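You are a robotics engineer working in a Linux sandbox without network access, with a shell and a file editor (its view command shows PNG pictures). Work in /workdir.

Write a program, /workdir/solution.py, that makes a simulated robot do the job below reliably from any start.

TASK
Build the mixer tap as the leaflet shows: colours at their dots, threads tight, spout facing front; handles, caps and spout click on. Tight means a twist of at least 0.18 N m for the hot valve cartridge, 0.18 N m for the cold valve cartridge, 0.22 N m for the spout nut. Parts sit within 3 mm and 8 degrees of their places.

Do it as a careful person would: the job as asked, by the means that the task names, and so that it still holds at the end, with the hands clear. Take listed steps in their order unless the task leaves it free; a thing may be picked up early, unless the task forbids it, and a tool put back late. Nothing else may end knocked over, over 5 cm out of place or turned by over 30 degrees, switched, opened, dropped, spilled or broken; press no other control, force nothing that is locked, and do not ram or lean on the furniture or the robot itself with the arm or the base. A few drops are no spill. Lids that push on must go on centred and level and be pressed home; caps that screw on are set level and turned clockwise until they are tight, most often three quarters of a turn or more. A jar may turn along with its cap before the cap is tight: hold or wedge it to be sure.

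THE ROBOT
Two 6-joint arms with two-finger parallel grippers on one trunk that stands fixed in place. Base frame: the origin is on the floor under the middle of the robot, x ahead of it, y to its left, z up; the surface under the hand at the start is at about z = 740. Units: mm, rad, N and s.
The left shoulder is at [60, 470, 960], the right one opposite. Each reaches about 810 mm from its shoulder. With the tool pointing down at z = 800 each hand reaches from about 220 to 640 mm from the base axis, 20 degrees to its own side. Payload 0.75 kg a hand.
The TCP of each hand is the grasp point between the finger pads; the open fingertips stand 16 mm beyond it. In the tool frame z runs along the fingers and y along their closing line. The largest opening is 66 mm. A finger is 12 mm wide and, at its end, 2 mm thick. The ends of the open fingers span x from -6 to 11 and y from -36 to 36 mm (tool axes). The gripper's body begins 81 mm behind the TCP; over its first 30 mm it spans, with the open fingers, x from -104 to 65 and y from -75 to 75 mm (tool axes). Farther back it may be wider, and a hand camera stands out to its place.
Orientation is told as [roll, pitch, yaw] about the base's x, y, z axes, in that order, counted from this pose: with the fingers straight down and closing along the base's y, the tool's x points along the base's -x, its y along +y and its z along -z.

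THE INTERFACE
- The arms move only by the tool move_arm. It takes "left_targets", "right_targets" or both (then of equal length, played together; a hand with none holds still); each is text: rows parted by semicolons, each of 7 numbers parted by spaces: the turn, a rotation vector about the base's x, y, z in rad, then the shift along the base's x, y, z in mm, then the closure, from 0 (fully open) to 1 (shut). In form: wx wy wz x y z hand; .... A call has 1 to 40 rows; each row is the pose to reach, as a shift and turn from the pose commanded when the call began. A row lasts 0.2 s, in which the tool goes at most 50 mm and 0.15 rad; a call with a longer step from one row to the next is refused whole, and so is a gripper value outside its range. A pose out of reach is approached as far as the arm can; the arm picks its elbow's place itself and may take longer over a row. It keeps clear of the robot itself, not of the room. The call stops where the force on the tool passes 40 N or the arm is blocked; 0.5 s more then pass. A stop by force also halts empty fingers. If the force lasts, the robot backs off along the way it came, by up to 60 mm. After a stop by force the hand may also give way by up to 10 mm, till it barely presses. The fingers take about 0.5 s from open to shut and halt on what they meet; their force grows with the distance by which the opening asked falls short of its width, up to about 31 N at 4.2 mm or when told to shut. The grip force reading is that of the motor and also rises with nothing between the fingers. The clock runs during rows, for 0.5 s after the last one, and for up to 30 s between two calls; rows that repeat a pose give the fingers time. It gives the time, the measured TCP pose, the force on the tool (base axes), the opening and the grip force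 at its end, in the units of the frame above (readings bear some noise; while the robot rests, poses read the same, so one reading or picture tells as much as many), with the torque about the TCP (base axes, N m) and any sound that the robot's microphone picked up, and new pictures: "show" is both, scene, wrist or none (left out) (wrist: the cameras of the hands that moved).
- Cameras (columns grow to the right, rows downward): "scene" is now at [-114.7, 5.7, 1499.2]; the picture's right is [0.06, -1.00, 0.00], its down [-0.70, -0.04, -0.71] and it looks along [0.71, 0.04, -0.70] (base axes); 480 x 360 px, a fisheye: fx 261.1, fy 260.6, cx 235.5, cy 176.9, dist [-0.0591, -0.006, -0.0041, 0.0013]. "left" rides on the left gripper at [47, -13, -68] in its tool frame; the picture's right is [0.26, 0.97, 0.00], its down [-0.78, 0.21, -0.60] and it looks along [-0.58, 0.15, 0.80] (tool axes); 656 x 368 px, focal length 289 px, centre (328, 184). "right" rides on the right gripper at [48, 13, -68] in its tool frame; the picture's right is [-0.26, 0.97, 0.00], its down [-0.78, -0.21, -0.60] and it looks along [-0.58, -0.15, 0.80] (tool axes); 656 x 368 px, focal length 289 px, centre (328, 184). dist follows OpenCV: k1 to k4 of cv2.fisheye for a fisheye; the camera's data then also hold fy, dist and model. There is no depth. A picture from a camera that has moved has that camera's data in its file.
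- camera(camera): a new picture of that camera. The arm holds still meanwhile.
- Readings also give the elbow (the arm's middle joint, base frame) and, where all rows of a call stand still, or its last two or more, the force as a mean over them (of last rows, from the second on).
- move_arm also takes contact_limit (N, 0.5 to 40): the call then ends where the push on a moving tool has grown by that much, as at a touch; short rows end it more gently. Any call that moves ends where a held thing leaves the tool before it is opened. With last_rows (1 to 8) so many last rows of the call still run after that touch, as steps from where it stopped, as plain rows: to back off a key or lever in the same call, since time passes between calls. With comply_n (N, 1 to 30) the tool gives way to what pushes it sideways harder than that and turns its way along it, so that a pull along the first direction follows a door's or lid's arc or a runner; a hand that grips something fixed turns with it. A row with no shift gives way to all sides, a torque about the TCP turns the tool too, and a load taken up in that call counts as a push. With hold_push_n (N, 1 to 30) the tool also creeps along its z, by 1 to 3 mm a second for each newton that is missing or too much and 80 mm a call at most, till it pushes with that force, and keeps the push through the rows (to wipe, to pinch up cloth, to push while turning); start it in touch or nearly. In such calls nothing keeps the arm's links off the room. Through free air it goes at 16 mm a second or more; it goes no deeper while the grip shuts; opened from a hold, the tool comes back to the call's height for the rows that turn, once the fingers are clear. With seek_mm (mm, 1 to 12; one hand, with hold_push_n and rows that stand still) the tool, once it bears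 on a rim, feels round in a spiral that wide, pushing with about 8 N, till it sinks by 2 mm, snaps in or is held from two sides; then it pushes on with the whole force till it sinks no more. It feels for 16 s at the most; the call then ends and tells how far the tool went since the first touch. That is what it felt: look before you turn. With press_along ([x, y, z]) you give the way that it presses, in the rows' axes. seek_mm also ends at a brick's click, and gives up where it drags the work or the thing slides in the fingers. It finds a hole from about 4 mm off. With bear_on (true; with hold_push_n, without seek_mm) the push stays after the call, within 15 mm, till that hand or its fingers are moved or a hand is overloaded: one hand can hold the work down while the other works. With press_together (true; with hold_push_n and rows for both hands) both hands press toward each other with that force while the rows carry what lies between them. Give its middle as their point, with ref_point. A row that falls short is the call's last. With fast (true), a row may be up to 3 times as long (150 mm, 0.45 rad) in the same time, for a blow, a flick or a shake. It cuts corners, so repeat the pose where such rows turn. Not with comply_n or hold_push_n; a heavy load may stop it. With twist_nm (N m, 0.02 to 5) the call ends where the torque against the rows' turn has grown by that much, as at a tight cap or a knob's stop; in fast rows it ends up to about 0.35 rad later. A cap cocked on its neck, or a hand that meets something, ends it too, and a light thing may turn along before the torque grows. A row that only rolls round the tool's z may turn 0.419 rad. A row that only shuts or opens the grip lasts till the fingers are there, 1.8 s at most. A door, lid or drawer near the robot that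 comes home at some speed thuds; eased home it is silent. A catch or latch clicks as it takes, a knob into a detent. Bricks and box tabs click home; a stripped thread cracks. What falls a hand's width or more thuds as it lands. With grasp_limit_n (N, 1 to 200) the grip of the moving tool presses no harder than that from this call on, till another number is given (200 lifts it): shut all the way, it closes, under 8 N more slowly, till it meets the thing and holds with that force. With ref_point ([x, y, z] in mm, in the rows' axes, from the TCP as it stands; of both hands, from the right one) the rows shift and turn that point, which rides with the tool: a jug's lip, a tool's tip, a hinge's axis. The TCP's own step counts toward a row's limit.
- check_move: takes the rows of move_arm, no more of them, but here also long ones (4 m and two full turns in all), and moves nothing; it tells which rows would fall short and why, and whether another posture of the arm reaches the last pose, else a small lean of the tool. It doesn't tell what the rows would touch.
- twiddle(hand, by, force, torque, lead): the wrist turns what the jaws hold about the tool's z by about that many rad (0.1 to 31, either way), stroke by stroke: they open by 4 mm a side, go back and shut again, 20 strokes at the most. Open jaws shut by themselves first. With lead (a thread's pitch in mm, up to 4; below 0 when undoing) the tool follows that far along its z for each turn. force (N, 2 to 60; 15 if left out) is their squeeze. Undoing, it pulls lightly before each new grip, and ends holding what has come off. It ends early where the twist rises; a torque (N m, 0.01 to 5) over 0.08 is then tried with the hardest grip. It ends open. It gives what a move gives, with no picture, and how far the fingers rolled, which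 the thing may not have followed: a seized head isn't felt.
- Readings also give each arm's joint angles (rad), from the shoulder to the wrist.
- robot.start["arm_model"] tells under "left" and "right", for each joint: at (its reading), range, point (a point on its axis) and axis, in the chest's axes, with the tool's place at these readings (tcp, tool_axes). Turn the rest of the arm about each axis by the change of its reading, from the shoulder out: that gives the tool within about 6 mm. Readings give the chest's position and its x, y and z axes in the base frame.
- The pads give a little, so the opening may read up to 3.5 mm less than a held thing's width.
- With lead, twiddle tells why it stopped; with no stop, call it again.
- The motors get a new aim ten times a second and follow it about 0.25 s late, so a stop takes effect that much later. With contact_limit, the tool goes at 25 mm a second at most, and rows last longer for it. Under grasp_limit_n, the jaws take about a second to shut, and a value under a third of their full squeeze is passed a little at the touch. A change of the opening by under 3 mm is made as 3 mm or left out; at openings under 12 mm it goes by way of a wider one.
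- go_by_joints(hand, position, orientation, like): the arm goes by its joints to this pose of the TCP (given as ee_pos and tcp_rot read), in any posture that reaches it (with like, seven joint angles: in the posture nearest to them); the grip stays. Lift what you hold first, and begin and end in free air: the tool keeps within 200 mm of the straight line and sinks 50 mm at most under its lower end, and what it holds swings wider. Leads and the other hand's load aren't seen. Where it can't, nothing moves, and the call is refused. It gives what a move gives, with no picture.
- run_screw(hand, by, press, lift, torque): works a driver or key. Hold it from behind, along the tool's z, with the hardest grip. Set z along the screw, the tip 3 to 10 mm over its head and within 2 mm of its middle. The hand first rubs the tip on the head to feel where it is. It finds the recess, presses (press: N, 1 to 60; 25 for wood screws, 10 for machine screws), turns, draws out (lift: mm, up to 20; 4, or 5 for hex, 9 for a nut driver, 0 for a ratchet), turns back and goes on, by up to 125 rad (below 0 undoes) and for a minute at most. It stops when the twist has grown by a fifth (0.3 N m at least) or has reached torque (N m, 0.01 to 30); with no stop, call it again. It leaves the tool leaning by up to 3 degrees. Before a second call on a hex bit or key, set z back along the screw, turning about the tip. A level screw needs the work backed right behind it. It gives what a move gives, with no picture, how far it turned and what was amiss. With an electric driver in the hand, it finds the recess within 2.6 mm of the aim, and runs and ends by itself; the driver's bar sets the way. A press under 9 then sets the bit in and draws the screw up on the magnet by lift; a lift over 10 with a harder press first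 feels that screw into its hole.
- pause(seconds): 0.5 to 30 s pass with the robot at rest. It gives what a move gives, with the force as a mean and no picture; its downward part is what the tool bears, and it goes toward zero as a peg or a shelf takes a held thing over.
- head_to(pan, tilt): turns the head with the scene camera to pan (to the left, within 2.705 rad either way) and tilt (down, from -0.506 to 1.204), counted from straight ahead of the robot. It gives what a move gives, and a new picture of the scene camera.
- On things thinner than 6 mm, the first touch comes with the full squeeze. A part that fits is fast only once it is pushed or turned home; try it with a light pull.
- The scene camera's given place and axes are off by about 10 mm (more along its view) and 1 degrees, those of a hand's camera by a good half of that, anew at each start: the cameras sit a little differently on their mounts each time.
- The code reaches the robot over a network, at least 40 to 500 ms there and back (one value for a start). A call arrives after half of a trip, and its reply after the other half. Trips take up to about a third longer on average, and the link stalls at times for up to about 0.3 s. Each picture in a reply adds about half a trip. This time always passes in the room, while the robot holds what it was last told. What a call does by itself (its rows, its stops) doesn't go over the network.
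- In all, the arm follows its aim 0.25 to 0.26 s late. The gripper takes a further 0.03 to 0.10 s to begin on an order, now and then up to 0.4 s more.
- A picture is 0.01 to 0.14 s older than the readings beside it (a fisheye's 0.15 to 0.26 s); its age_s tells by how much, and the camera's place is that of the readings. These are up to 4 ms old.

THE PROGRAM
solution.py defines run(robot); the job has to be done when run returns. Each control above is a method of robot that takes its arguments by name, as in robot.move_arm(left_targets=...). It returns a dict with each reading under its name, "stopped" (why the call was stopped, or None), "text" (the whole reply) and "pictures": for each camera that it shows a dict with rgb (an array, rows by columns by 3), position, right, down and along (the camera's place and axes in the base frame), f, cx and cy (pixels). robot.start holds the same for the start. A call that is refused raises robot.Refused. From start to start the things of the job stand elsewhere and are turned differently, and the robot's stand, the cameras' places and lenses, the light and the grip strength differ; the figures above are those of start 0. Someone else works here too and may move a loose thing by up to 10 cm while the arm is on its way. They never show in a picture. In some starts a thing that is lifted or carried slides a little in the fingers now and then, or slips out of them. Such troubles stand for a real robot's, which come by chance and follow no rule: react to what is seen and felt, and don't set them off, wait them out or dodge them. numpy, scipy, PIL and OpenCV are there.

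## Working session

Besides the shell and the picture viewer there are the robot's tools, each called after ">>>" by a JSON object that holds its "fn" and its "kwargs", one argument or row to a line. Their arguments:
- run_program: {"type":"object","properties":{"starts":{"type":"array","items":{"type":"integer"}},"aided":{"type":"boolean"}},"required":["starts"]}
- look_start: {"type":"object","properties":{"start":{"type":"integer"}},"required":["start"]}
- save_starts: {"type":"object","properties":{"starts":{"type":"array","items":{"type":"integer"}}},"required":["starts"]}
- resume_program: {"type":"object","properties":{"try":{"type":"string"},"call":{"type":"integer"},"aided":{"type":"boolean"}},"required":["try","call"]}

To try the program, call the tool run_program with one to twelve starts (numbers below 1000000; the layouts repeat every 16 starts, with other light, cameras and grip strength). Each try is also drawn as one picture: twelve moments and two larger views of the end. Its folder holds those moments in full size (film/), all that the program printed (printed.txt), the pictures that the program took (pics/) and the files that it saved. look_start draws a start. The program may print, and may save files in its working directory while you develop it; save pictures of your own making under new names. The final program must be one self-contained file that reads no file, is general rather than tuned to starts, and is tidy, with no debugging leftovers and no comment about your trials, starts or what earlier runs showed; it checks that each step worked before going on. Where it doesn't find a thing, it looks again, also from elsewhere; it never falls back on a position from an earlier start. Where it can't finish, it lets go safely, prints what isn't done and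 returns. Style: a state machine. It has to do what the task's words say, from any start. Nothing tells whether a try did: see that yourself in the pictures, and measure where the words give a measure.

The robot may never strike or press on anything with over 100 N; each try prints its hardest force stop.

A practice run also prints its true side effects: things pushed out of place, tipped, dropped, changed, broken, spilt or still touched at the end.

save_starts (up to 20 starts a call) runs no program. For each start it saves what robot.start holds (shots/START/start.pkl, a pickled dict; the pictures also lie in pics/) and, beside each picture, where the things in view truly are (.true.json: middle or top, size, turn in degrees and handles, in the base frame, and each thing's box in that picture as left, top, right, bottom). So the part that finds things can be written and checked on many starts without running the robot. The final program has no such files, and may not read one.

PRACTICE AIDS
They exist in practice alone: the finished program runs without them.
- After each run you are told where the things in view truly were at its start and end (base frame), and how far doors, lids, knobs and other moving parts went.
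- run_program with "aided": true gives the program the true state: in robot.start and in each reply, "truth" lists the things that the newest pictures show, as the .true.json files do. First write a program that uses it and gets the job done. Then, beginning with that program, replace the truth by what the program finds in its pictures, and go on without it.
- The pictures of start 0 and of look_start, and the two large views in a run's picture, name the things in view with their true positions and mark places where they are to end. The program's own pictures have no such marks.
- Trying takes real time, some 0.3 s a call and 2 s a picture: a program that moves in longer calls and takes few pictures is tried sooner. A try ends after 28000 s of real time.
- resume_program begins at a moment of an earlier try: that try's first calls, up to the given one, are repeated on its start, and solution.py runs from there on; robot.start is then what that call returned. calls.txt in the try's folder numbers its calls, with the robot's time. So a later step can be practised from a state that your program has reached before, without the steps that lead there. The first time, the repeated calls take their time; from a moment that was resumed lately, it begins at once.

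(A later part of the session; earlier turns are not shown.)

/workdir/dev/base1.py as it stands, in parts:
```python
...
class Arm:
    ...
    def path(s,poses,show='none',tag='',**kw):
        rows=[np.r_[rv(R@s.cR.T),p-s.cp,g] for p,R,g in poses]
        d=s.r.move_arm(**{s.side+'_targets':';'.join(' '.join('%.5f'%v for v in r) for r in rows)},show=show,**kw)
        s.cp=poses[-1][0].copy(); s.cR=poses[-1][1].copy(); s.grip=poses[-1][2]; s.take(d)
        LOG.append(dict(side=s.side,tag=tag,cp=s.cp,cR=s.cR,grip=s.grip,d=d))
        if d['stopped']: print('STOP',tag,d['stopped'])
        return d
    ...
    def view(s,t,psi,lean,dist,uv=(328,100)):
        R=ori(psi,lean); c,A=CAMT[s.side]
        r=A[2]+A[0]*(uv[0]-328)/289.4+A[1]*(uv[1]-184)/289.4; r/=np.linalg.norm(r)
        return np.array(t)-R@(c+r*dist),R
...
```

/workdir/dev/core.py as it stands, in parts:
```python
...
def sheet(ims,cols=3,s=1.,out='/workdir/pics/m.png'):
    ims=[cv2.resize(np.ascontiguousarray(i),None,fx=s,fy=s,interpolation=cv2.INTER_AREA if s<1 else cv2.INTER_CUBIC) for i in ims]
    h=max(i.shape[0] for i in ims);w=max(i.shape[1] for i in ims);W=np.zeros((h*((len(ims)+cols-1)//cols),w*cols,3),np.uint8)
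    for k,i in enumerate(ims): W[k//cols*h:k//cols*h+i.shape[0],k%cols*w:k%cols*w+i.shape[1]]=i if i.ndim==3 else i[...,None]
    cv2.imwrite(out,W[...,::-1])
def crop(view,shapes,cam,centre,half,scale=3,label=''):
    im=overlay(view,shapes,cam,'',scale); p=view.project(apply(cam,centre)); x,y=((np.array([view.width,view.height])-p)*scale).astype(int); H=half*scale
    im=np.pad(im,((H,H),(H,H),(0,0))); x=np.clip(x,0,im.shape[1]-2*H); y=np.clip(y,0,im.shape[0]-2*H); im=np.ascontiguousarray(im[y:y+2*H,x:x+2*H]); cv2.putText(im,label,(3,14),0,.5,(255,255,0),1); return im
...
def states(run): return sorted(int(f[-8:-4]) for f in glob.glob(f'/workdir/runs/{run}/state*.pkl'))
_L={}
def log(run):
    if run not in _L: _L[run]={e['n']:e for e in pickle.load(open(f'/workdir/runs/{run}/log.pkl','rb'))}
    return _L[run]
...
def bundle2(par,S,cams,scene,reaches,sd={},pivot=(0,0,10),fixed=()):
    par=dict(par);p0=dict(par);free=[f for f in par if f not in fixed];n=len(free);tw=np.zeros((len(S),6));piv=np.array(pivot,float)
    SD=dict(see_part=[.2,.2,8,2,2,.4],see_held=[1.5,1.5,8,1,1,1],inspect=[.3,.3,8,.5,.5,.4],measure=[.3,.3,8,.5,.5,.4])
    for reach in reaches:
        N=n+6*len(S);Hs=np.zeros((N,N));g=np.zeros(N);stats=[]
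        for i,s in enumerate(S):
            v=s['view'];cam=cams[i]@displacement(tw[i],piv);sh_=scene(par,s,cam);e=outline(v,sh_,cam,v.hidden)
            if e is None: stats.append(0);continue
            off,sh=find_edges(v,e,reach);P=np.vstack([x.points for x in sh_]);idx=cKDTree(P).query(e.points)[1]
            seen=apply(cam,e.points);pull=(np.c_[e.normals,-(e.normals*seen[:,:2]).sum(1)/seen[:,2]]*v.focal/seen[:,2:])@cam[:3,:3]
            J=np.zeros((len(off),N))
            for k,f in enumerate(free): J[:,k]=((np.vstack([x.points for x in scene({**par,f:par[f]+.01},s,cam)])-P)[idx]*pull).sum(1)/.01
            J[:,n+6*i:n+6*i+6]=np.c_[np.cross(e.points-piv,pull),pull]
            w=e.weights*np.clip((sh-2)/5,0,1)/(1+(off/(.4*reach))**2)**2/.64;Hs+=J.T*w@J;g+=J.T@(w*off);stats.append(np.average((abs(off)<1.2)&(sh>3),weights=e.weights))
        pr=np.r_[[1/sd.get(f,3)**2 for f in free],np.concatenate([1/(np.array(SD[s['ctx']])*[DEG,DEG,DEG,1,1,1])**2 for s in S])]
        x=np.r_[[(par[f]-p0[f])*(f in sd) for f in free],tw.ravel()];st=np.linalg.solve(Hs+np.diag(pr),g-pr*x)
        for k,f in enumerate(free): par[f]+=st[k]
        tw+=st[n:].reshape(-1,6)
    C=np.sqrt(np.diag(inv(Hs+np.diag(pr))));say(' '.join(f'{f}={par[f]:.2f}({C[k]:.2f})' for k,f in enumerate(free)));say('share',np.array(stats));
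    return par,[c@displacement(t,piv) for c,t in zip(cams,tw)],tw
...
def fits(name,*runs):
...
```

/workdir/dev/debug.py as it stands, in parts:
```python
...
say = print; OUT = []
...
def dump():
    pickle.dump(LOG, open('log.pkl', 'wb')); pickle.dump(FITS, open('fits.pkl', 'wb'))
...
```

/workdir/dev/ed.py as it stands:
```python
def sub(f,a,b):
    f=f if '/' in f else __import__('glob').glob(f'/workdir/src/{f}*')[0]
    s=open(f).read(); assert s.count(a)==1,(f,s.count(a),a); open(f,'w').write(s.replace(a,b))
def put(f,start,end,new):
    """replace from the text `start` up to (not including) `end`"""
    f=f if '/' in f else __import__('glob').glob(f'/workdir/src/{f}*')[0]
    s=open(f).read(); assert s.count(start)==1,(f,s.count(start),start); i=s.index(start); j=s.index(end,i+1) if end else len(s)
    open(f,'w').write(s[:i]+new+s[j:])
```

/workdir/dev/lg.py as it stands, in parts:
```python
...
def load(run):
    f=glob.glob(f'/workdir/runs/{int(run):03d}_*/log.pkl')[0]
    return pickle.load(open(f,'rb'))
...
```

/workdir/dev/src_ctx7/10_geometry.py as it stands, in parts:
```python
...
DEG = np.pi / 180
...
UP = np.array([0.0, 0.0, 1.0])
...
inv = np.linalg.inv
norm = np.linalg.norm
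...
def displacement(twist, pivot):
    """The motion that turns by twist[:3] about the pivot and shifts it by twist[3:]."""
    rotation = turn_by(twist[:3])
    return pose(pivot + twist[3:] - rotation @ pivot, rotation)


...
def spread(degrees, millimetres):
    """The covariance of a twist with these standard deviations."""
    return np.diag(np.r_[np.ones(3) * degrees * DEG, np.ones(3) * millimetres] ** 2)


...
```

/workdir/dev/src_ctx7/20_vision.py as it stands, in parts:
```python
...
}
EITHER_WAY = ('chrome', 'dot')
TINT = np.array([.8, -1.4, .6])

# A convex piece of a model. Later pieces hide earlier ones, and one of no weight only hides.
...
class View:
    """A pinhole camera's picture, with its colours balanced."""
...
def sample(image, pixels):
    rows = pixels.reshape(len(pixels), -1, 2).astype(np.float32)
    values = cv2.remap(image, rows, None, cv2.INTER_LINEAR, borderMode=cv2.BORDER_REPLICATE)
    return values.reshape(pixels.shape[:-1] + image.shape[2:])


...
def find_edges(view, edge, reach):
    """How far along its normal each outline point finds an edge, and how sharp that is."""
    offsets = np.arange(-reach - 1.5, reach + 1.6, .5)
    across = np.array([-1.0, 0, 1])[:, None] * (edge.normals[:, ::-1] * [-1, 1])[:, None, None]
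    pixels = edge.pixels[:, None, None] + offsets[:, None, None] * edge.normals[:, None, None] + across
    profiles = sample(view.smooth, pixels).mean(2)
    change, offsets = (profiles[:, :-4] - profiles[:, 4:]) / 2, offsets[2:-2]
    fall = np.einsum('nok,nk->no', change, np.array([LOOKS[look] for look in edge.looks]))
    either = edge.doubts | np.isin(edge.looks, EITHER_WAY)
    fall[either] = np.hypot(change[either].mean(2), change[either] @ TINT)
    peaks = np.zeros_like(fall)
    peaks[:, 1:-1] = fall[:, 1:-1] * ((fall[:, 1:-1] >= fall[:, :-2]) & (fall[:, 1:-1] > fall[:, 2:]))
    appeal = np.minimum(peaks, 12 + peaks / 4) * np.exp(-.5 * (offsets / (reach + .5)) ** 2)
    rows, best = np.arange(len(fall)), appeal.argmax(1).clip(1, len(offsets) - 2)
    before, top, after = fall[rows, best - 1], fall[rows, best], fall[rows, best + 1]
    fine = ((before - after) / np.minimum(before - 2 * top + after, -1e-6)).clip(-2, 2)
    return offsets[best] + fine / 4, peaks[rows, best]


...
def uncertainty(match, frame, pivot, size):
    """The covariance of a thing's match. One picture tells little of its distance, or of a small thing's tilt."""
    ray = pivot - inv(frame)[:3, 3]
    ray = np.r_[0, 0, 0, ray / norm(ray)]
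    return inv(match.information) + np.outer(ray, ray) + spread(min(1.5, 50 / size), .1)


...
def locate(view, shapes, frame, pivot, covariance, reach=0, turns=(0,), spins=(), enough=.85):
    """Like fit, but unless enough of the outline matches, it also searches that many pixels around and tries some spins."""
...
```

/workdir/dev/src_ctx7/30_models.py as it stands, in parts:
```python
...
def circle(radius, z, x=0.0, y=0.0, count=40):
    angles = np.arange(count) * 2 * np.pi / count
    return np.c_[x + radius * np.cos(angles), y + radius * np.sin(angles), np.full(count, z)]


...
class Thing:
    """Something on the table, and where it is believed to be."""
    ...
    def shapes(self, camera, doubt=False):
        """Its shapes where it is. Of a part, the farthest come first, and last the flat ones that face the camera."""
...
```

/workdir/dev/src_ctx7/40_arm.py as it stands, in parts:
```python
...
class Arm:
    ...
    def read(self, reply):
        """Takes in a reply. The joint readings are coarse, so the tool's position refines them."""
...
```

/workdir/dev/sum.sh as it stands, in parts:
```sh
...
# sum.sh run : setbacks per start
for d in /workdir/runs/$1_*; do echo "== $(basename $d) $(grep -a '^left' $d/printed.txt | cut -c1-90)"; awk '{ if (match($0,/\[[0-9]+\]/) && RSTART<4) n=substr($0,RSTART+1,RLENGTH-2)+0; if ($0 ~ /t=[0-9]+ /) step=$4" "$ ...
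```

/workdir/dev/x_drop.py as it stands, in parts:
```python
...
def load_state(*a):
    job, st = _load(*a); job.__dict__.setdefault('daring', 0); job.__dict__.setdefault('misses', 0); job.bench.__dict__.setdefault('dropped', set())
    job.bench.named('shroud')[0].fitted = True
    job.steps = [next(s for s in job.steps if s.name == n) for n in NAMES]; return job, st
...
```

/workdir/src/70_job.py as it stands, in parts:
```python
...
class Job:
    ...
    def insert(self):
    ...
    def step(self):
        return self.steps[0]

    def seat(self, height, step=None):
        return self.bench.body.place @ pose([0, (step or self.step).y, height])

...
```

View /workdir/pics/m.png

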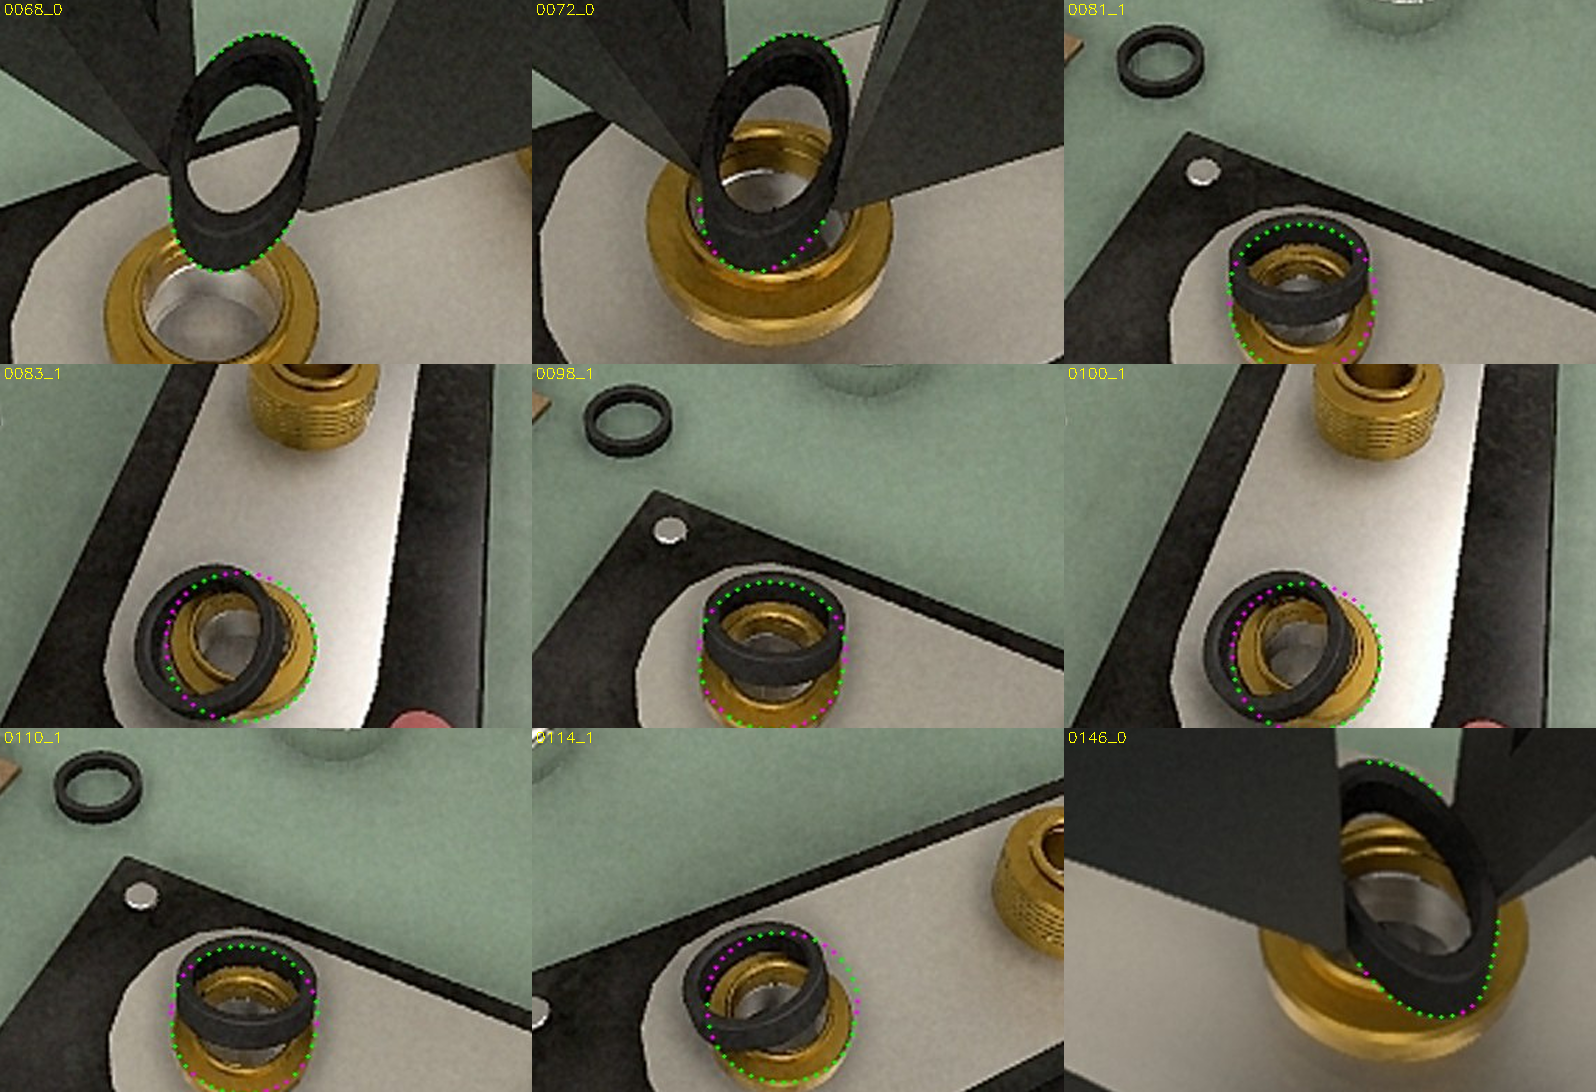

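```bash
cd /workdir; cat dev/tr.py; cat > dev/t81.py <<'EOF'
from core import *
import re
for d in sorted(glob.glob('/workdir/runs/0[345]*_start*')):
    run=os.path.basename(d)
    if not os.path.exists(d+'/out.txt') or int(run[:3])<38: continue
    L=open(d+'/out.txt',errors='ignore').read().split('\n')
    held=[];come='';
    for i,l in enumerate(L):
        if 'FETCH seal' in l or 'FETCH gland' in l: held=[];come=''
        if 'come miss' in l and not come: come=re.sub(' +',' ',l.split('miss')[1])
        if 'see_held' in l: held.append(re.sub(' +',' ',l.split('see_held')[1]))
        if 'close w' in l: w=l.split()[-1]
        if 'sink' in l and 'foot' in l: foot=re.sub(' +',' ',l.split('foot')[1])
        if 'measured seal' in l and i+1<len(L) and 'truth' in L[i+1]:
            T=eval(L[i+1].split('truth')[1]); bad=[t for t in T if t[1][2]>780 and (t[2]>1 or t[1][2]>790.5)]
            say(run[:3],run[9:],come,w,held[-1] if held else '',foot,'BAD '+str(bad) if bad else '')
EOF
cd dev; python t81.py | cut -c1-200
```

```text
exec(open('/workdir/dev/t71.py').read().split("if __name__")[0])
# trace: run a b [run a b ...]
A=sys.argv[1:]
for run,a,b in zip(A[::3],map(int,A[1::3]),map(int,A[2::3])):
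    L=log(run); s=max(s for s in states(run) if s<=a); job,st=load_state(run,s); arm=job.arm; k=int(run.split('start')[1])%16
    seat=np.r_[BOSS[k][0],BOSS[k][1]+job.step.y,740]; print(run,st,job.step,hl(job.move.put),'q',arm.joints_for(job.move.put).round(2))
    for n in range(s+1,b+1):
        e=L[n]; d=e['d']
        if e['name']=='camera':
            v=view_at(run,n,arm)
            if job.held: job.see_held(v)
            job.see_body(v,reach=0); continue
        if e['name']!='move_arm': continue
        rows=np.array([[float(v) for v in r.split()] for r in e['kw'][arm.side+'_targets'].split(';')])
        T=forward(arm.command,arm.sign); arm.command=inverse(displacement(rows[-1,:6],T[:3,3])@T,arm.sign)
        q=arm.q; arm.read(d); P=inv(job.seat(0))@arm.tool@(job.held.place if job.held else np.eye(4))
        tt=[(np.array(t['centre'])-seat).astype(int).tolist()+[t['tilt']] for t in d.get('truth',[]) if job.step.name.split()[-1] in t['name'] and norm(np.array(t['centre'])[:2]-seat[:2])<25]
        if n>=a: print(n,P[:3,3].round(1),'tilt',(P[:2,2]/DEG).round(1),'lag',((arm.command-arm.q-friction(arm.q)[0])*1e3).round().astype(int),'F',arm.force.round().astype(int),'w',arm.width,tt)
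    _L.clear()
039 2  [-0.4 0.3 0.4] a0.5 14.6  0.97 32 r[-0.2 -0.3 -0.1] t[-0.4 0.1 0.9]  [ 0.4 -0.2 49.2] tilt 0.2 
039 2  [ 0.5 -0.1 -0.5] a1.0 14.6  0.93 28 r[-0.1 -2.1 0. ] t[-1.3 -0.1 2.2]  [-0.2 0.1 49.6] tilt 0.3 
039 3  [ 0.1 0.2 -1. ] a0.2 14.5  0.86 24 r[ 0.2 -0.2 1.1] t[ 1.8 0.2 -1.7]  [ 0.1 -0.1 49.9] tilt 0.3 
039 3  [-0. -0. 0.5] a0.1 14.2  1.00 25 r[-0.2 -0.3 0.1] t[-0.9 0.2 1.5]  [ 0.7 -0.5 50.1] tilt 0.4 
042 16  [-0.3 0. -0.5] a0.2 14.5  0.96 25 r[-0. -0.3 -0.1] t[-0.4 0.1 1.1]  [ 0.8 0.2 50. ] tilt 0.3 
042 16  [-0.1 0.1 -0.1] a0.3 14.8  0.96 25 r[-0. -0.9 -0.1] t[-0.5 0.2 1.7]  [-0.7 0.5 48.9] tilt 0.7 
042 17  [ 0.1 0.5 -0.6] a0.2 14.5  0.76 22 r[-0.1 -1.7 -0.2] t[-1.3 -0.3 1.9]  [-0.8 -0.9 49.3] tilt 0.5 
042 17  [-0.3 -0.1 -0.8] a0.3 14.5  0.93 25 r[ 0. -1.2 -0. ] t[-0.1 -0.3 1.5]  [ 0.5 -0.1 50. ] tilt 0.5 
042 20  [ 0.5 -0.4 0.2] a0.3 14.6  0.97 33 r[-0.3 -0.7 0.9] t[-0.3 0.1 0.4]  [-0. 0.2 50.2] tilt 0.3 
042 20  [0.2 0.3 0. ] a0.2 14.3  0.88 29 r[ 0.1 -2.1 0.3] t[-0.6 0.3 5.3]  [ 0.6 -0.1 50.3] tilt 0.7 
042 21  [-0.1 0.1 0.1] a0.3 14.4  0.97 29 r[-0. -0.7 -0.1] t[-0.8 0. 1.5]  [ 0.5 0.1 49.3] tilt 0.3 
042 21  [ 0.5 -0.6 -0.5] a0.1 14.4  0.96 27 r[-0.3 -0.4 0.5] t[-0.8 -0.1 0.2]  [ 0.6 -1. 49.3] tilt 0.2 
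042 22  [-0.2 0.4 -1.9] a0.4 14.6  0.97 30 r[ 0.1 -3.2 -0.4] t[-0.5 0.3 2.6]  [-0.7 -0.6 48.7] tilt 0.3 
042 22  [-0. -0.5 -1.2] a0.3 14.6  0.83 24 r[ 0. -0.7 -0. ] t[-0.1 -0.1 0.1]  [-0.3 0.2 49.2] tilt 0.5 
042 23  [-0.2 0.4 0.4] a0.3 14.7  0.97 32 r[-0.2 0. 0.2] t[-0.5 0.2 0.3]  [-0.6 0.9 48.4] tilt 0.2 
042 23  [-0.1 0.4 -0.3] a0.2 14.5  0.94 29 r[-0.1 -2. -0.3] t[-0.8 -0.3 1.7]  [ 1.1 0.3 49.6] tilt 0.2 
042 24  [-0.5 0.9 -2.5] a0.9 14.5  0.94 29 r[-0.1 -0.6 -0.2] t[-0.2 -0.1 1.1]  [ 0.6 -0.4 48.9] tilt 0.2 
042 24  [-0.6 -0.7 -1.6] a0.6 14.9  0.96 25 r[ 0.2 -0.1 -0.1] t[-1.3 -0.1 0.9]  [-0.1 0.3 49.1] tilt 0.2 BAD [('valve seal', [440.0, 24.0, 790.0], 180, -105.0)]
042 25  [-0.5 1.1 -1.5] a0.9 14.5  0.92 24 r[ 0. -1.6 0.1] t[-1. 0.2 1.1]  [ 0.4 0.4 48.8] tilt 0.8 
042 25  [-0.2 0.1 -1.7] a0.5 14.5  1.00 26 r[-0.2 0.3 0.1] t[-1.2 0.1 1.6]  [-0.7 0.7 49.2] tilt 0.5 
042 26  [ 0.1 -0.6 0.1] a0.2 14.6  0.72 26 r[-0. 0.8 0.1] t[ 1.2 0.2 -1.9]  [-0.6 -0.6 49.9] tilt 0.6 
042 26  [-0.6 0.6 -1. ] a0.6 17.0  0.81 26 r[ 0.2 -2. 0.1] t[-1.2 0.3 2.5]  [ 0.2 -0.8 49.4] tilt 0.5 
042 29  [ 0.4 0.7 -0.9] a0.2 15.6  0.85 22 r[ 0.7 3.7 -1. ] t[ 0.3 -0.2 3.1]  [ 0.8 0.5 49.8] tilt 0.5 
042 30  [-0.8 -0.4 -1.1] a0.4 14.6  0.72 21 r[-0.1 -2.9 -0. ] t[-0.5 0.1 0.4]  [-0. 0.2 50.1] tilt 0.2 BAD [('valve seal', [491.0, -72.0, 792.0], 7, 83.0)]
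042 30  [-0.1 0. -1.6] a0.3 17.4  0.97 28 r[-0.1 -3.4 0.4] t[-0.8 -0.2 2.5]  [ 0.1 -0.3 49. ] tilt 0.3 
042 31  [-0.1 0.5 -0.6] a0.4 14.4  0.86 25 r[ 0.1 -0.9 0.3] t[-1. -0.1 0.7]  [ 0.9 -0. 50.2] tilt 0.3 
044 17  [ 0.1 0.2 -1. ] a0.3 14.4  0.67 20 r[-0. 1.6 -0.1] t[ 1.5 -0.5 -2.5]  [ 0.1 -0.2 50.3] tilt 0.5 BAD [('valve seal', [491.0, -73.0, 792.0], 5, -15.0)]
044 17  [-0.4 -0.6 -1.1] a0.2 14.5  0.89 25 r[ 0.1 -1. -0.2] t[-0.2 -0.2 1.2]  [ 0.5 -0.4 49.1] tilt 0.5 BAD [('valve seal', [491.0, -73.0, 792.0], 5, -15.0)]
044 21  [ 0.6 0.1 -0.2] a0.6 14.4  0.93 27 r[ 0.1 -1.2 -0.2] t[-0.6 0. 1.5]  [ 0.6 -0.6 50.7] tilt 0.3 
044 21  [ 0.3 -0.1 -0. ] a0.3 14.4  0.88 23 r[-0. -0.5 -0.1] t[-1.1 -0.1 1.1]  [-0.3 -0.1 50. ] tilt 0.4 BAD [('valve seal', [491.0, 21.0, 792.0], 9, 83.0)]
044 21  [ 0.3 -0.1 -0. ] a0.3 14.4  0.88 23 r[-0. -0.5 -0.1] t[-1.1 -0.1 1.1]  [-0.3 -0.1 50. ] tilt 0.4 
044 23  [ 0.4 -0.5 0.6] a0.5 14.5  0.97 30 r[-0.1 -2. 0. ] t[-0.8 0.3 1.7]  [ 0. -0.8 48.2] tilt 0.5 
044 23  [ 0.4 0.7 -0.5] a0.4 14.5  0.91 30 r[ 0.1 -2.9 1.2] t[-0.5 -0.4 -0.1]  [ 0.5 0.2 49.5] tilt 0.6 
044 29  [0.4 0.5 0.7] a0.3 14.6  1.00 26 r[ 0.2 0.7 -0.2] t[-0.8 -0. 1.1]  [ 0.6 -0.7 49.2] tilt 0.2 
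044 29  [-0.4 0.4 0.1] a0.6 14.3  0.93 25 r[-0.1 -0.9 -0.2] t[-0.6 -0.1 1.1]  [ 0.5 0.4 50.1] tilt 0.3 
044 30  [-0.2 -0.3 -1.1] a0.2 14.6  0.79 22 r[ 0. -2.4 0.5] t[-0.3 -0. 1.3]  [-0.7 -0.9 49.3] tilt 1.0 
044 30  [ 0.2 0.1 -0.6] a0.3 14.6  0.88 28 r[-0.1 -1.4 -0.5] t[ 0.6 -0.3 0.7]  [ 0.2 0. 49.1] tilt 0.5 
044 31  [ 0.3 -0.5 -0.5] a0.1 14.4  0.75 21 r[ 0. -0.9 0.3] t[-1.4 -0.3 0. ]  [ 0.1 0.2 49.5] tilt 0.3 
044 31  [-0.2 -0.3 -1.4] a0.5 14.8  0.69 20 r[ 0.1 -1.9 0.8] t[ 0.2 -0.5 0.2]  [-0. -0.3 50.1] tilt 0.4 
050 32  [ 0.1 -0.3 -0.3] a0.3 14.6  0.94 29 r[ 0. -0.8 -0.7] t[-0.5 0. 0.8]  [-0.2 0.7 49.4] tilt 0.5 
050 32  [-0. 0.2 -0.2] a0.2 14.6  0.94 32 r[ 0. -1. -0.3] t[-0.7 0. 1.3]  [-0.8 0.3 50.1] tilt 0.1 
050 33  [ 0.3 0.6 -0.2] a0.2 14.4  0.76 22 r[-0. -2.6 0.2] t[-0. 0.2 0.1]  [ 0.7 0.5 51. ] tilt 0.9 
050 33  [0.1 0.6 0.2] a0.3 14.8  0.88 22 r[ 0.5 0.2 -1.2] t[-1. -0.1 0.6]  [ 1.1 0.5 49.7] tilt 0.3 
050 34  [-0.3 0.4 0. ] a0.3 14.4  0.72 23 r[ 0. -1.9 -0.2] t[-0.8 0.2 1.4]  [ 0.4 -0.1 49.9] tilt 0.8 
050 34  [ 0.6 -0.2 -1.3] a0.6 14.6  0.91 29 r[-0.1 0.6 0.3] t[-0.7 0. 1.6]  [-0.3 1. 49.6] tilt 0.2 
050 35  [ 0.2 -0.5 0.9] a0.2 14.6  0.84 21 r[ 0.1 -0.4 0.4] t[ 0.4 -0. 0.3]  [ 0. 0.4 49.5] tilt 0.4 
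050 35  [-0.1 0.1 -0.5] a0.3 14.2  1.00 25 r[-0. -0.3 -0.3] t[0.4 0.1 1.7]  [-0.8 1. 48.5] tilt 0.6 
050 36  [-0.2 0.2 -0.9] a0.3 14.6  0.90 28 r[-0.1 -0.7 0. ] t[-1.5 0.2 1. ]  [ 0.7 -0.3 49.8] tilt 0.3 
050 36  [-0.6 0.9 -1.6] a0.2 14.6  0.85 23 r[0.1 1.4 0.5] t[ 1. 0.2 -2.1]  [ 1.6 -0.7 50.7] tilt 0.3 BAD [('valve seal', [495.0, 71.0, 791.0], 19, -141.0)]
050 36  [-0.6 0.9 -1.6] a0.2 14.6  0.85 23 r[0.1 1.4 0.5] t[ 1. 0.2 -2.1]  [ 1.6 -0.7 50.7] tilt 0.3 BAD [('valve seal', [494.0, 72.0, 792.0], 12, -138.0)]
050 36  [-0.6 0.9 -1.6] a0.2 14.6  0.85 23 r[0.1 1.4 0.5] t[ 1. 0.2 -2.1]  [ 1.6 -0.7 50.7] tilt 0.3 
050 37  [-0.3 0.2 -0.5] a0.4 14.5  0.97 33 r[-0.2 -0.9 -0.2] t[-0.6 0.1 1.2]  [ 0.6 -0.1 49.4] tilt 0.3 
050 37  [-0.4 0. 0.6] a0.5 14.5  0.91 31 r[-0.2 -2.5 0. ] t[-0.5 0.1 1.7]  [ 0.1 0.3 48.9] tilt 0.3 
050 38  [-0.9 0. -2.4] a0.7 14.5  0.87 27 r[-0. -2.5 -1.2] t[-2.2 0.2 2. ]  [ 0.9 -0.3 49.7] tilt 0.5 BAD [('valve seal', [496.0, 80.0, 791.0], 23, -110.0)]
050 38  [-0.9 0. -2.4] a0.7 14.5  0.87 27 r[-0. -2.5 -1.2] t[-2.2 0.2 2. ]  [ 0.9 -0.3 49.7] tilt 0.5 BAD [('valve seal', [496.0, 79.0, 791.0], 20, -117.0)]
050 38  [-0.9 0. -2.4] a0.7 14.5  0.87 27 r[-0. -2.5 -1.2] t[-2.2 0.2 2. ]  [ 0.9 -0.3 49.7] tilt 0.5 BAD [('valve seal', [496.0, 79.0, 791.0], 21, -120.0)]
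050 38  [-0.6 0.1 -0.4] a0.3 14.8  0.90 26 r[-0. -0.8 -0.4] t[-1. -0.5 1.9]  [ 0.7 -0.4 49.3] tilt 0.2 BAD [('valve seal', [496.0, 79.0, 791.0], 21, -120.0)]
050 39  [0.1 0.6 0.2] a0.3 14.8  0.91 29 r[-0.2 -3.1 -2.2] t[-0.5 0.2 1.7]  [-0.5 -0.1 49.6] tilt 0.5 
050 39  [ 0.5 -0.8 0.1] a0.5 14.5  0.96 27 r[ 0.1 -2. 0.1] t[-1.1 -0.3 1.9]  [ 0.7 0. 49. ] tilt 0.4 
050 40  [-0.7 -0.1 -1.3] a0.9 14.9  0.82 27 r[ 0. -2.3 -0.4] t[-0.1 0.4 1.7]  [-0.3 -0.3 49.7] tilt 0.8 
050 40  [ 0.2 0.2 -0.1] a0.6 14.4  0.97 28 r[-0. -0. -0.1] t[-1.6 0. 1.7]  [-0.6 -0.1 48.9] tilt 0.2 
050 41  [-0.3 0.1 -0.5] a0.3 14.5  0.87 20 r[0. 0.5 0.4] t[-1.2 -0. 0.5]  [-0.2 -0.9 49.3] tilt 0.4 BAD [('valve seal', [490.0, 175.0, 792.0], 4, 5.0)]
050 41  [-0.1 -0.1 -1. ] a0.4 14.5  0.95 21 r[ 0.1 -1.1 -0.3] t[-0.1 0.1 1.2]  [ 0.1 0.8 49.7] tilt 0.3 
050 43  [ 0.2 0.1 -0.5] a0.1 14.9  0.97 29 r[-0.1 1.5 1. ] t[-0.2 -0.1 -0.3]  [-0.7 0.9 48.9] tilt 0.3 
050 43  [ 0.6 -0.1 0.8] a0.2 14.6  0.97 28 r[-0.2 0.5 -0. ] t[-0.6 0.1 1.8]  [ 0.1 0. 49.1] tilt 0.4 
050 44  [0. 0.1 0.3] a0.3 14.6  0.76 25 r[-0.2 1.1 0.8] t[ 0.6 0.3 -1.1]  [-0.3 0.9 50. ] tilt 1.0 
050 44  [ 0.1 -0.4 0.3] a0.3 14.6  0.81 21 r[ 0. -0.8 -0. ] t[-0.3 -0. 1.4]  [-0.3 -0.5 49.8] tilt 0.3 
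```

```bash
cd /workdir/dev; python - <<'EOF'
from core import *
L=log('050_start38')
for n in range(58,82):
    e=L[n]; d=e['d']
    say(n,e['name'],d.get('left_ee_pos'),d.get('left_width'),[(t['centre'],t['tilt'],t['yaw']) for t in d.get('truth',[]) if 'seal' in t['name']])
say([t for t in L[68]['d']['truth'] if 'seal' in t['name']])
EOF
```

```text
58 move_arm [321.1, -14.3, 811.5] 40.0 [([325.0, -18.0, 743.0], 0, -123.0)]
59 camera None None [([325.0, -18.0, 743.0], 0, -123.0)]
60 move_arm [322.8, -18.4, 770.4] 40.0 [([325.0, -18.0, 743.0], 0, -123.0)]
61 move_arm [324.7, -19.6, 761.0] 40.0 [([325.0, -18.0, 743.0], 0, -123.0)]
62 move_arm [324.7, -19.6, 759.2] 40.0 [([325.0, -18.0, 743.0], 0, -123.0)]
63 move_arm [323.2, -16.3, 755.3] 40.0 [([325.0, -18.0, 743.0], 0, -123.0)]
64 move_arm [323.5, -19.0, 755.4] 40.0 [([325.0, -18.0, 743.0], 0, -123.0)]
65 move_arm [323.8, -21.4, 755.3] 14.5 [([324.0, -20.0, 744.0], 1, -129.0)]
66 move_arm [323.5, -20.5, 777.1] 14.5 [([323.0, -19.0, 766.0], 1, -130.0)]
67 move_arm [489.7, 71.2, 833.5] 14.5 [([489.0, 73.0, 821.0], 0, -110.0)]
68 camera None None [([573.0, 165.0, 743.0], 0, -28.0), ([489.0, 73.0, 821.0], 0, -110.0)]
69 move_arm [489.9, 73.0, 828.2] 14.5 [([573.0, 165.0, 743.0], 0, -28.0), ([489.0, 75.0, 816.0], 1, -110.0)]
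70 move_arm [491.2, 75.0, 814.0] 14.5 [([573.0, 165.0, 743.0], 0, -28.0), ([491.0, 77.0, 801.0], 1, -110.0)]
71 move_arm [491.0, 73.8, 811.8] 14.5 [([573.0, 165.0, 743.0], 0, -28.0), ([490.0, 76.0, 799.0], 1, -110.0)]
72 camera None None [([573.0, 165.0, 743.0], 0, -28.0), ([490.0, 76.0, 799.0], 1, -110.0)]
73 move_arm [490.0, 74.3, 807.7] 14.5 [([573.0, 165.0, 743.0], 0, -28.0), ([489.0, 76.0, 795.0], 1, -110.0)]
74 move_arm [491.5, 74.2, 808.5] 14.5 [([573.0, 165.0, 743.0], 0, -28.0), ([491.0, 76.0, 796.0], 1, -110.0)]
75 move_arm [492.0, 72.8, 807.4] 14.5 [([573.0, 165.0, 743.0], 0, -28.0), ([491.0, 75.0, 795.0], 1, -110.0)]
76 move_arm [492.0, 73.7, 806.3] 14.5 [([573.0, 165.0, 743.0], 0, -28.0), ([491.0, 76.0, 794.0], 1, -110.0)]
77 move_arm [492.3, 73.4, 806.3] 14.5 [([573.0, 165.0, 743.0], 0, -28.0), ([492.0, 75.0, 794.0], 0, -110.0)]
78 move_arm [493.9, 74.9, 806.8] 39.4 [([573.0, 165.0, 743.0], 0, -28.0), ([496.0, 80.0, 791.0], 23, -109.0)]
79 move_arm [488.3, 79.3, 853.6] 39.4 [([573.0, 165.0, 743.0], 0, -28.0), ([496.0, 80.0, 791.0], 23, -110.0)]
80 move_arm [467.5, 67.3, 887.6] 65.5 [([573.0, 165.0, 743.0], 0, -28.0), ([496.0, 80.0, 791.0], 23, -110.0)]
81 camera None None [([573.0, 165.0, 743.0], 0, -28.0), ([496.0, 80.0, 791.0], 23, -110.0)]
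[{'name': 'valve seal', 'centre': [573.0, 165.0, 743.0], 'size': [30.0, 30.0, 7.0], 'yaw': -28.0, 'tilt': 0, 'foot_top_z': [740.0, 747.0]}, {'name': 'valve seal', 'centre': [489.0, 73.0, 821.0], 'size': [30.0, 30.0, 7.0], 'yaw': -110.0, 'tilt': 0, 'foot_top_z': [818.0, 825.0]}]
```

```bash
cd /workdir; python - <<'EOF'
import sys; sys.path.insert(0,'dev')
from ed import *
sub('20',"EITHER_WAY = ('chrome', 'dot')\n","EITHER_WAY = ('chrome', 'dot')\nUNLIKE_BRASS = ('dark', 'light', 'white')\n")
sub('20',"""    peaks = np.zeros_like(fall)
""","""    red, _, blue = sample(view.smooth, pixels[:, 2:-2, 1] - 2.5 * edge.normals[:, None]).transpose(2, 0, 1)
    fall[np.isin(edge.looks, UNLIKE_BRASS)[:, None] & (blue < .6 * red - 10)] = 0
    peaks = np.zeros_like(fall)
""")
EOF
cat > dev/t82.py <<'EOF'
from core import *
S=[]
for run in [os.path.basename(r) for p in ('039','042','044','050') for r in sorted(glob.glob(f'/workdir/runs/{p}*'))]:
    if not os.path.exists(f'/workdir/runs/{run}/fits.pkl'): continue
    L=log(run); k=int(run.split('start')[1])%16
    for s in pickle.load(open(f'/workdir/runs/{run}/fits.pkl','rb')):
        if s['ctx']!='measure' or s['name'] not in ('seal','gland ring'): continue
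        d=L[s['n']]['d']; s['png']=d['pictures'][s['side']]['rgb']; s['run']=run
        st=max(m for m in states(run) if m<s['n']); job,_=load_state(run,st); s['group']=(run,st); s['seat']=job.seat(job.step.home)
        b=[t for m in L if m<=s['n'] for t in L[m]['d'].get('truth',[]) if 'body' in t['name']][-1]
        B={0:(490,100),5:(490,100),9:(490,100),1:(490,-150),14:(490,-150),2:(490,50),3:(490,50),11:(490,50),12:(490,50),4:(490,150),6:(490,0),15:(490,0),7:(440,50),8:(440,100),10:(440,100),13:(540,0)}[k]
        c=np.r_[B[0],B[1]+job.step.y,790 if s['name']=='seal' else 800.5]
        T=sorted([(np.array(t['centre'])-c,t['tilt']) for t in d['truth'] if s['name'].split()[-1] in t['name']],key=lambda t:norm(t[0]))
        s['true']=T[0] if T else None; S.append(s)
    last=[t for m in L for t in L[m]['d'].get('truth',[]) if 'seal' in t['name'] or 'gland' in t['name']][-3:]
    if run in('044_start17','042_start30'): say(run,[(t['name'],t['centre'],t['tilt']) for t in last])
    _L.clear()
pickle.dump(S,open('/workdir/dev/rings.pkl','wb')); say(len(S))
EOF
cd dev; python t82.py
```

```text
Traceback (most recent call last):
  File "/workdir/dev/t82.py", line 10, in <module>
    b=[t for m in L if m<=s['n'] for t in L[m]['d'].get('truth',[]) if 'body' in t['name']][-1]
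      ~~~~~~~~~~~~~~~~~~~~~~~~~~~~~~~~~~~~~~~~~~~~~~~~~~~~~~~~~~~~~~~~~~~~~~~~~~~~~~~~~~~~~^^^^
IndexError: list index out of range
```

```bash
cd /workdir/dev; sed -i '/b=\[t for m in L if m<=s/d' t82.py; python t82.py
cat > t83.py <<'EOF'
from core import *
S=pickle.load(open('/workdir/dev/rings.pkl','rb')); G={}
for s in S:
    v=s['view']=View(cv2.imdecode(s['png'],1)*s['gain'],s['focal'],s['centre']); v.hidden=np.unpackbits(np.frombuffer(zlib.decompress(s['hidden']),np.uint8)).reshape(v.height,v.width)>0
    G.setdefault(s['group'],[]).append(s)
TILT=float(sys.argv[2]); DOUBT=int(sys.argv[3]); ims=[]; good=[]
def hang(): return [np.r_[np.cross(UP,way)*k*3*DEG,way*k+UP*1.5] for way in circle(1,0,count=8) for k in (3,6.5)]
for g,ss in G.items():
    if sys.argv[1] not in ss[0]['name']: continue
    W=[];T=[];sh=[]
    for s in ss[:2]:
        part=Thing(s['name'],s['seat']); cam=s['frame']
        m=locate(s['view'],part.shapes(cam,bool(DOUBT)),cam,part.middle,spread([TILT,TILT,.01],2),12,spins=hang()); sh.append(m.share)
        W.append(inv(uncertainty(m,cam,part.middle,part.kind.extent)+spread(0,.2))); T.append(W[-1]@m.twist)
        if m.share<.75 or s['true'] and s['true'][1]%180: ims.append(crop(s['view'],part.shapes(cam,bool(DOUBT)),cam@displacement(m.twist,part.middle),part.middle,45,3,f"{g[0][:3]} {g[0][9:]} {s['n']} {m.share:.2f}"))
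    e=np.linalg.solve(sum(W),sum(T)); t=ss[0]['true']
    if t and (t[1]%180 or t[0][2]>.6) or min(sh)<.75: say(g,np.round(sh,2),(e[:2]/DEG).round(1),e[3:].round(1),t)
    else: good.append(np.r_[min(sh),norm(e[:2])/DEG,norm(e[3:5]),e[5]])
good=np.array(good); say(len(good)); say(np.percentile(good,[0,5,50,95,100],axis=0))
if ims: sheet(ims[:30],6,1)
EOF
python t83.py seal 4 0; python t83.py seal 4 1
```

```text
Traceback (most recent call last):
  File "/workdir/dev/t82.py", line 16, in <module>
    _L.clear()
    ^^
NameError: name '_L' is not defined. Did you mean: 'L'?
Traceback (most recent call last):
  File "/workdir/dev/t83.py", line 2, in <module>
    S=pickle.load(open('/workdir/dev/rings.pkl','rb')); G={}
                  ~~~~^^^^^^^^^^^^^^^^^^^^^^^^^^^^^^^
FileNotFoundError: [Errno 2] No such file or directory: '/workdir/dev/rings.pkl'
Traceback (most recent call last):
  File "/workdir/dev/t83.py", line 2, in <module>
    S=pickle.load(open('/workdir/dev/rings.pkl','rb')); G={}
                  ~~~~^^^^^^^^^^^^^^^^^^^^^^^^^^^^^^^
FileNotFoundError: [Errno 2] No such file or directory: '/workdir/dev/rings.pkl'
```

View /workdir/pics/m.png

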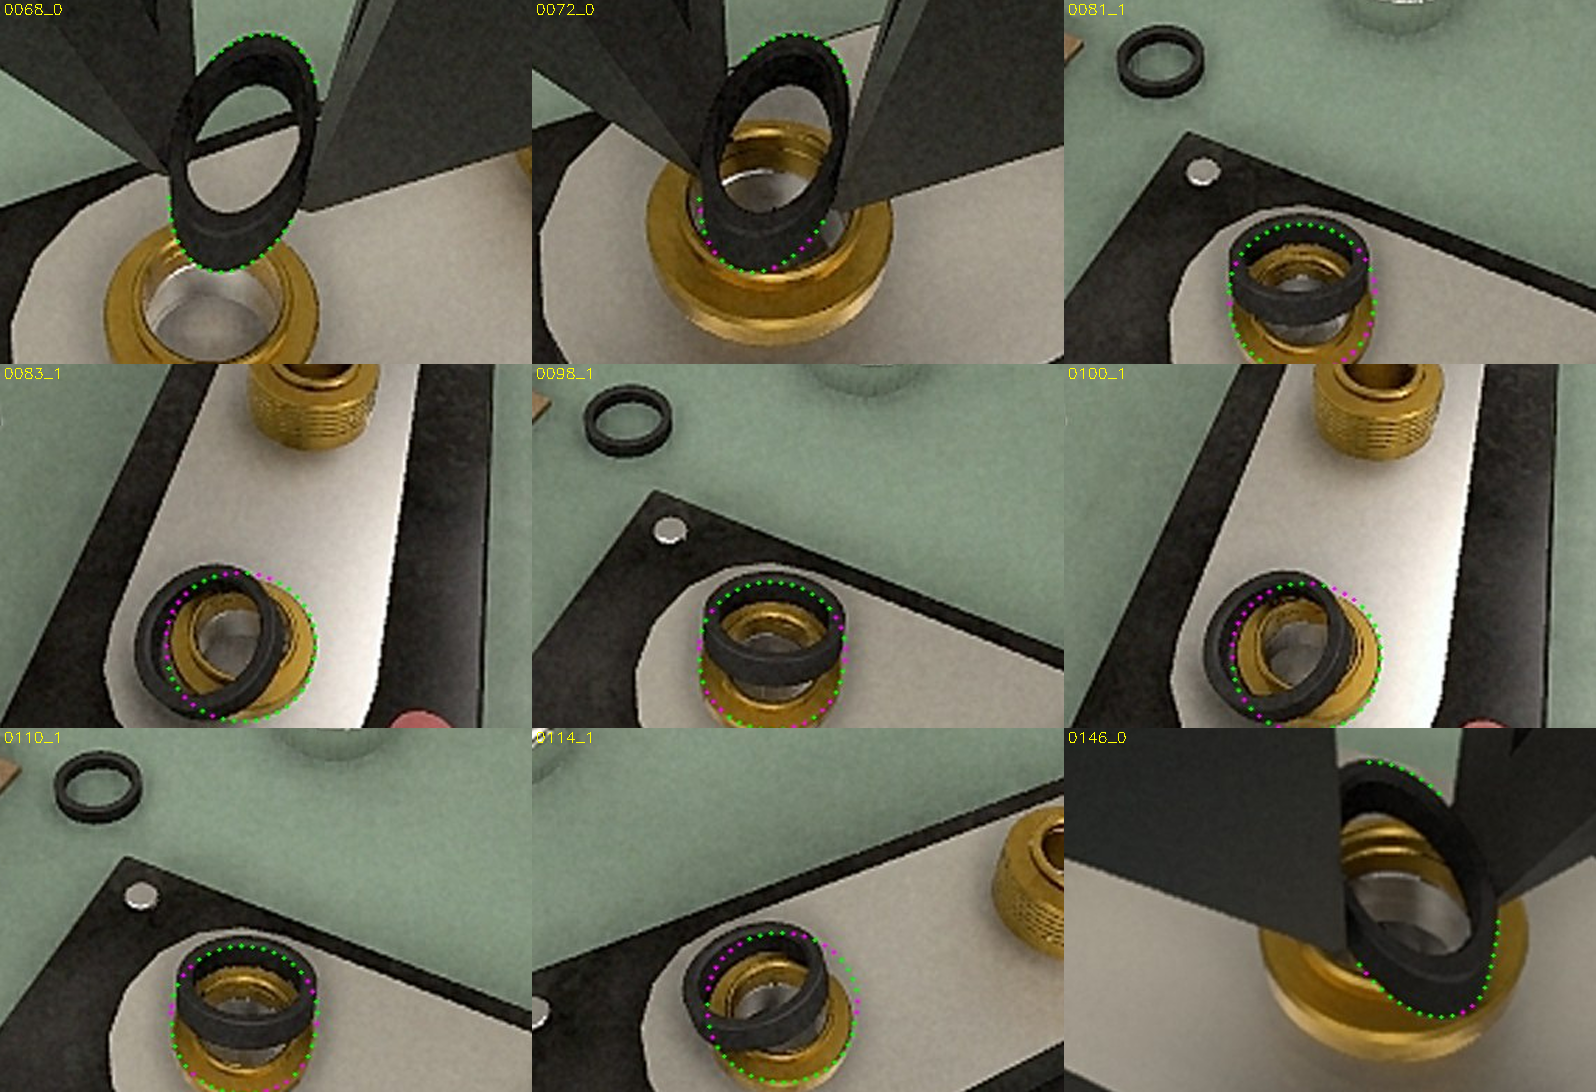

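```bash
cd /workdir/dev; echo "def unlog(): _L.clear()" >> core.py; sed -i 's/_L.clear()/unlog()/' t82.py; python t82.py && python t83.py seal 4 0 && python t83.py seal 4 1
```

```text
042_start30 [('nylon gland ring', [490.0, -150.0, 801.0], 0), ('nylon gland ring', [490.0, -150.0, 801.0], 0), ('nylon gland ring', [490.0, -150.0, 801.0], 0)]
044_start17 [('nylon gland ring', [490.0, -150.0, 801.0], 0), ('nylon gland ring', [490.0, -150.0, 801.0], 0), ('nylon gland ring', [490.0, -150.0, 801.0], 0)]
179
('042_start29', 129) [0.87 0.85] [-1.4  3.1] [1.8 0.9 0.7] (array([2., 1., 2.]), 6)
('042_start29', 169) [0.66 0.52] [-5.1 -0.1] [-0.1  5.9 -1.5] (array([2., 9., 1.]), 22)
('042_start30', 61) [0.86 0.9 ] [ 0.3 -0.9] [1.1 1.1 0.1] (array([1., 2., 2.]), 7)
('042_start31', 189) [0.9 0.9] [-3.3  5.3] [2.5 1.5 0.6] (array([2., 2., 2.]), 8)
('042_start31', 217) [0.8  0.88] [2.1 3.4] [-3.7  2.   0.6] (array([-5.,  3.,  1.]), 18)
('044_start17', 103) [0.93 0.98] [ 0.2 -0.9] [0.5 0.6 0.2] (array([1., 1., 2.]), 5)
('044_start21', 124) [0.85 0.69] [ 3.4 -0.3] [ 1.  -2.7  0.5] (array([ 1., -3.,  2.]), 9)
('050_start36', 98) [0.8 0.8] [3.1 4. ] [ 4.5 -2.6 -0.5] (array([ 5., -3.,  1.]), 19)
('050_start36', 111) [0.85 0.95] [4.8 6.9] [ 3.6 -2.2  0.1] (array([ 4., -2.,  2.]), 12)
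('050_start38', 79) [0.75 0.88] [-2.8  1.5] [ 5.6  3.2 -2.3] (array([6., 4., 1.]), 23)
('050_start38', 96) [0.85 0.81] [-2.3  3.4] [ 5.6  1.9 -1.3] (array([6., 3., 1.]), 20)
('050_start38', 108) [0.85 0.79] [-2.2  3.1] [ 5.9  1.9 -1.3] (array([6., 3., 1.]), 21)
('050_start41', 111) [0.95 1.  ] [ 0.5 -0.2] [ 0.3 -0.8  0.2] (array([ 0., -1.,  2.]), 4)
54
[[ 0.87  0.04  0.06 -1.05]
 [ 0.9   0.15  0.07 -0.85]
 [ 0.97  0.46  0.28 -0.53]
 [ 1.    0.79  0.54 -0.36]
 [ 1.    1.42  0.56 -0.3 ]]
('042_start29', 129) [0.9  0.85] [-1.8  1.9] [1.7 1.  0.5] (array([2., 1., 2.]), 6)
('042_start29', 169) [0.66 0.55] [-5.9  6.6] [-0.2  0.6  5. ] (array([2., 9., 1.]), 22)
('042_start30', 61) [0.88 0.9 ] [-2.9  0.7] [1.2 1.4 0.4] (array([1., 2., 2.]), 7)
('042_start31', 189) [0.9 0.9] [-3.3  5.2] [2.5 1.5 0.6] (array([2., 2., 2.]), 8)
('042_start31', 217) [0.85 0.85] [1.1 2.4] [-4.   2.2  0.9] (array([-5.,  3.,  1.]), 18)
('044_start17', 103) [0.93 0.98] [ 0.2 -0.8] [0.6 0.6 0.2] (array([1., 1., 2.]), 5)
('044_start21', 124) [0.88 0.9 ] [ 3.3 -0.3] [ 1.  -2.7  0.6] (array([ 1., -3.,  2.]), 9)
('050_start36', 98) [0.75 0.8 ] [0.2 1.3] [ 4.6 -2.7 -0.3] (array([ 5., -3.,  1.]), 19)
('050_start36', 111) [0.85 0.95] [4.8 6.9] [ 3.6 -2.2  0.1] (array([ 4., -2.,  2.]), 12)
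('050_start38', 79) [0.79 0.86] [-2.2  3.2] [ 5.9  4.1 -0.4] (array([6., 4., 1.]), 23)
('050_start38', 96) [0.82 0.83] [-2.2  3.7] [ 5.5  1.9 -1.3] (array([6., 3., 1.]), 20)
('050_start38', 108) [0.85 0.81] [-2.   2.8] [ 5.9  1.9 -1.3] (array([6., 3., 1.]), 21)
('050_start41', 111) [0.95 1.  ] [ 0.5 -0.2] [ 0.3 -0.8  0.2] (array([ 0., -1.,  2.]), 4)
54
[[ 0.9   0.03  0.06 -1.05]
 [ 0.91  0.15  0.07 -0.85]
 [ 0.97  0.46  0.28 -0.53]
 [ 1.    0.8   0.54 -0.36]
 [ 1.    1.43  0.56 -0.3 ]]
```

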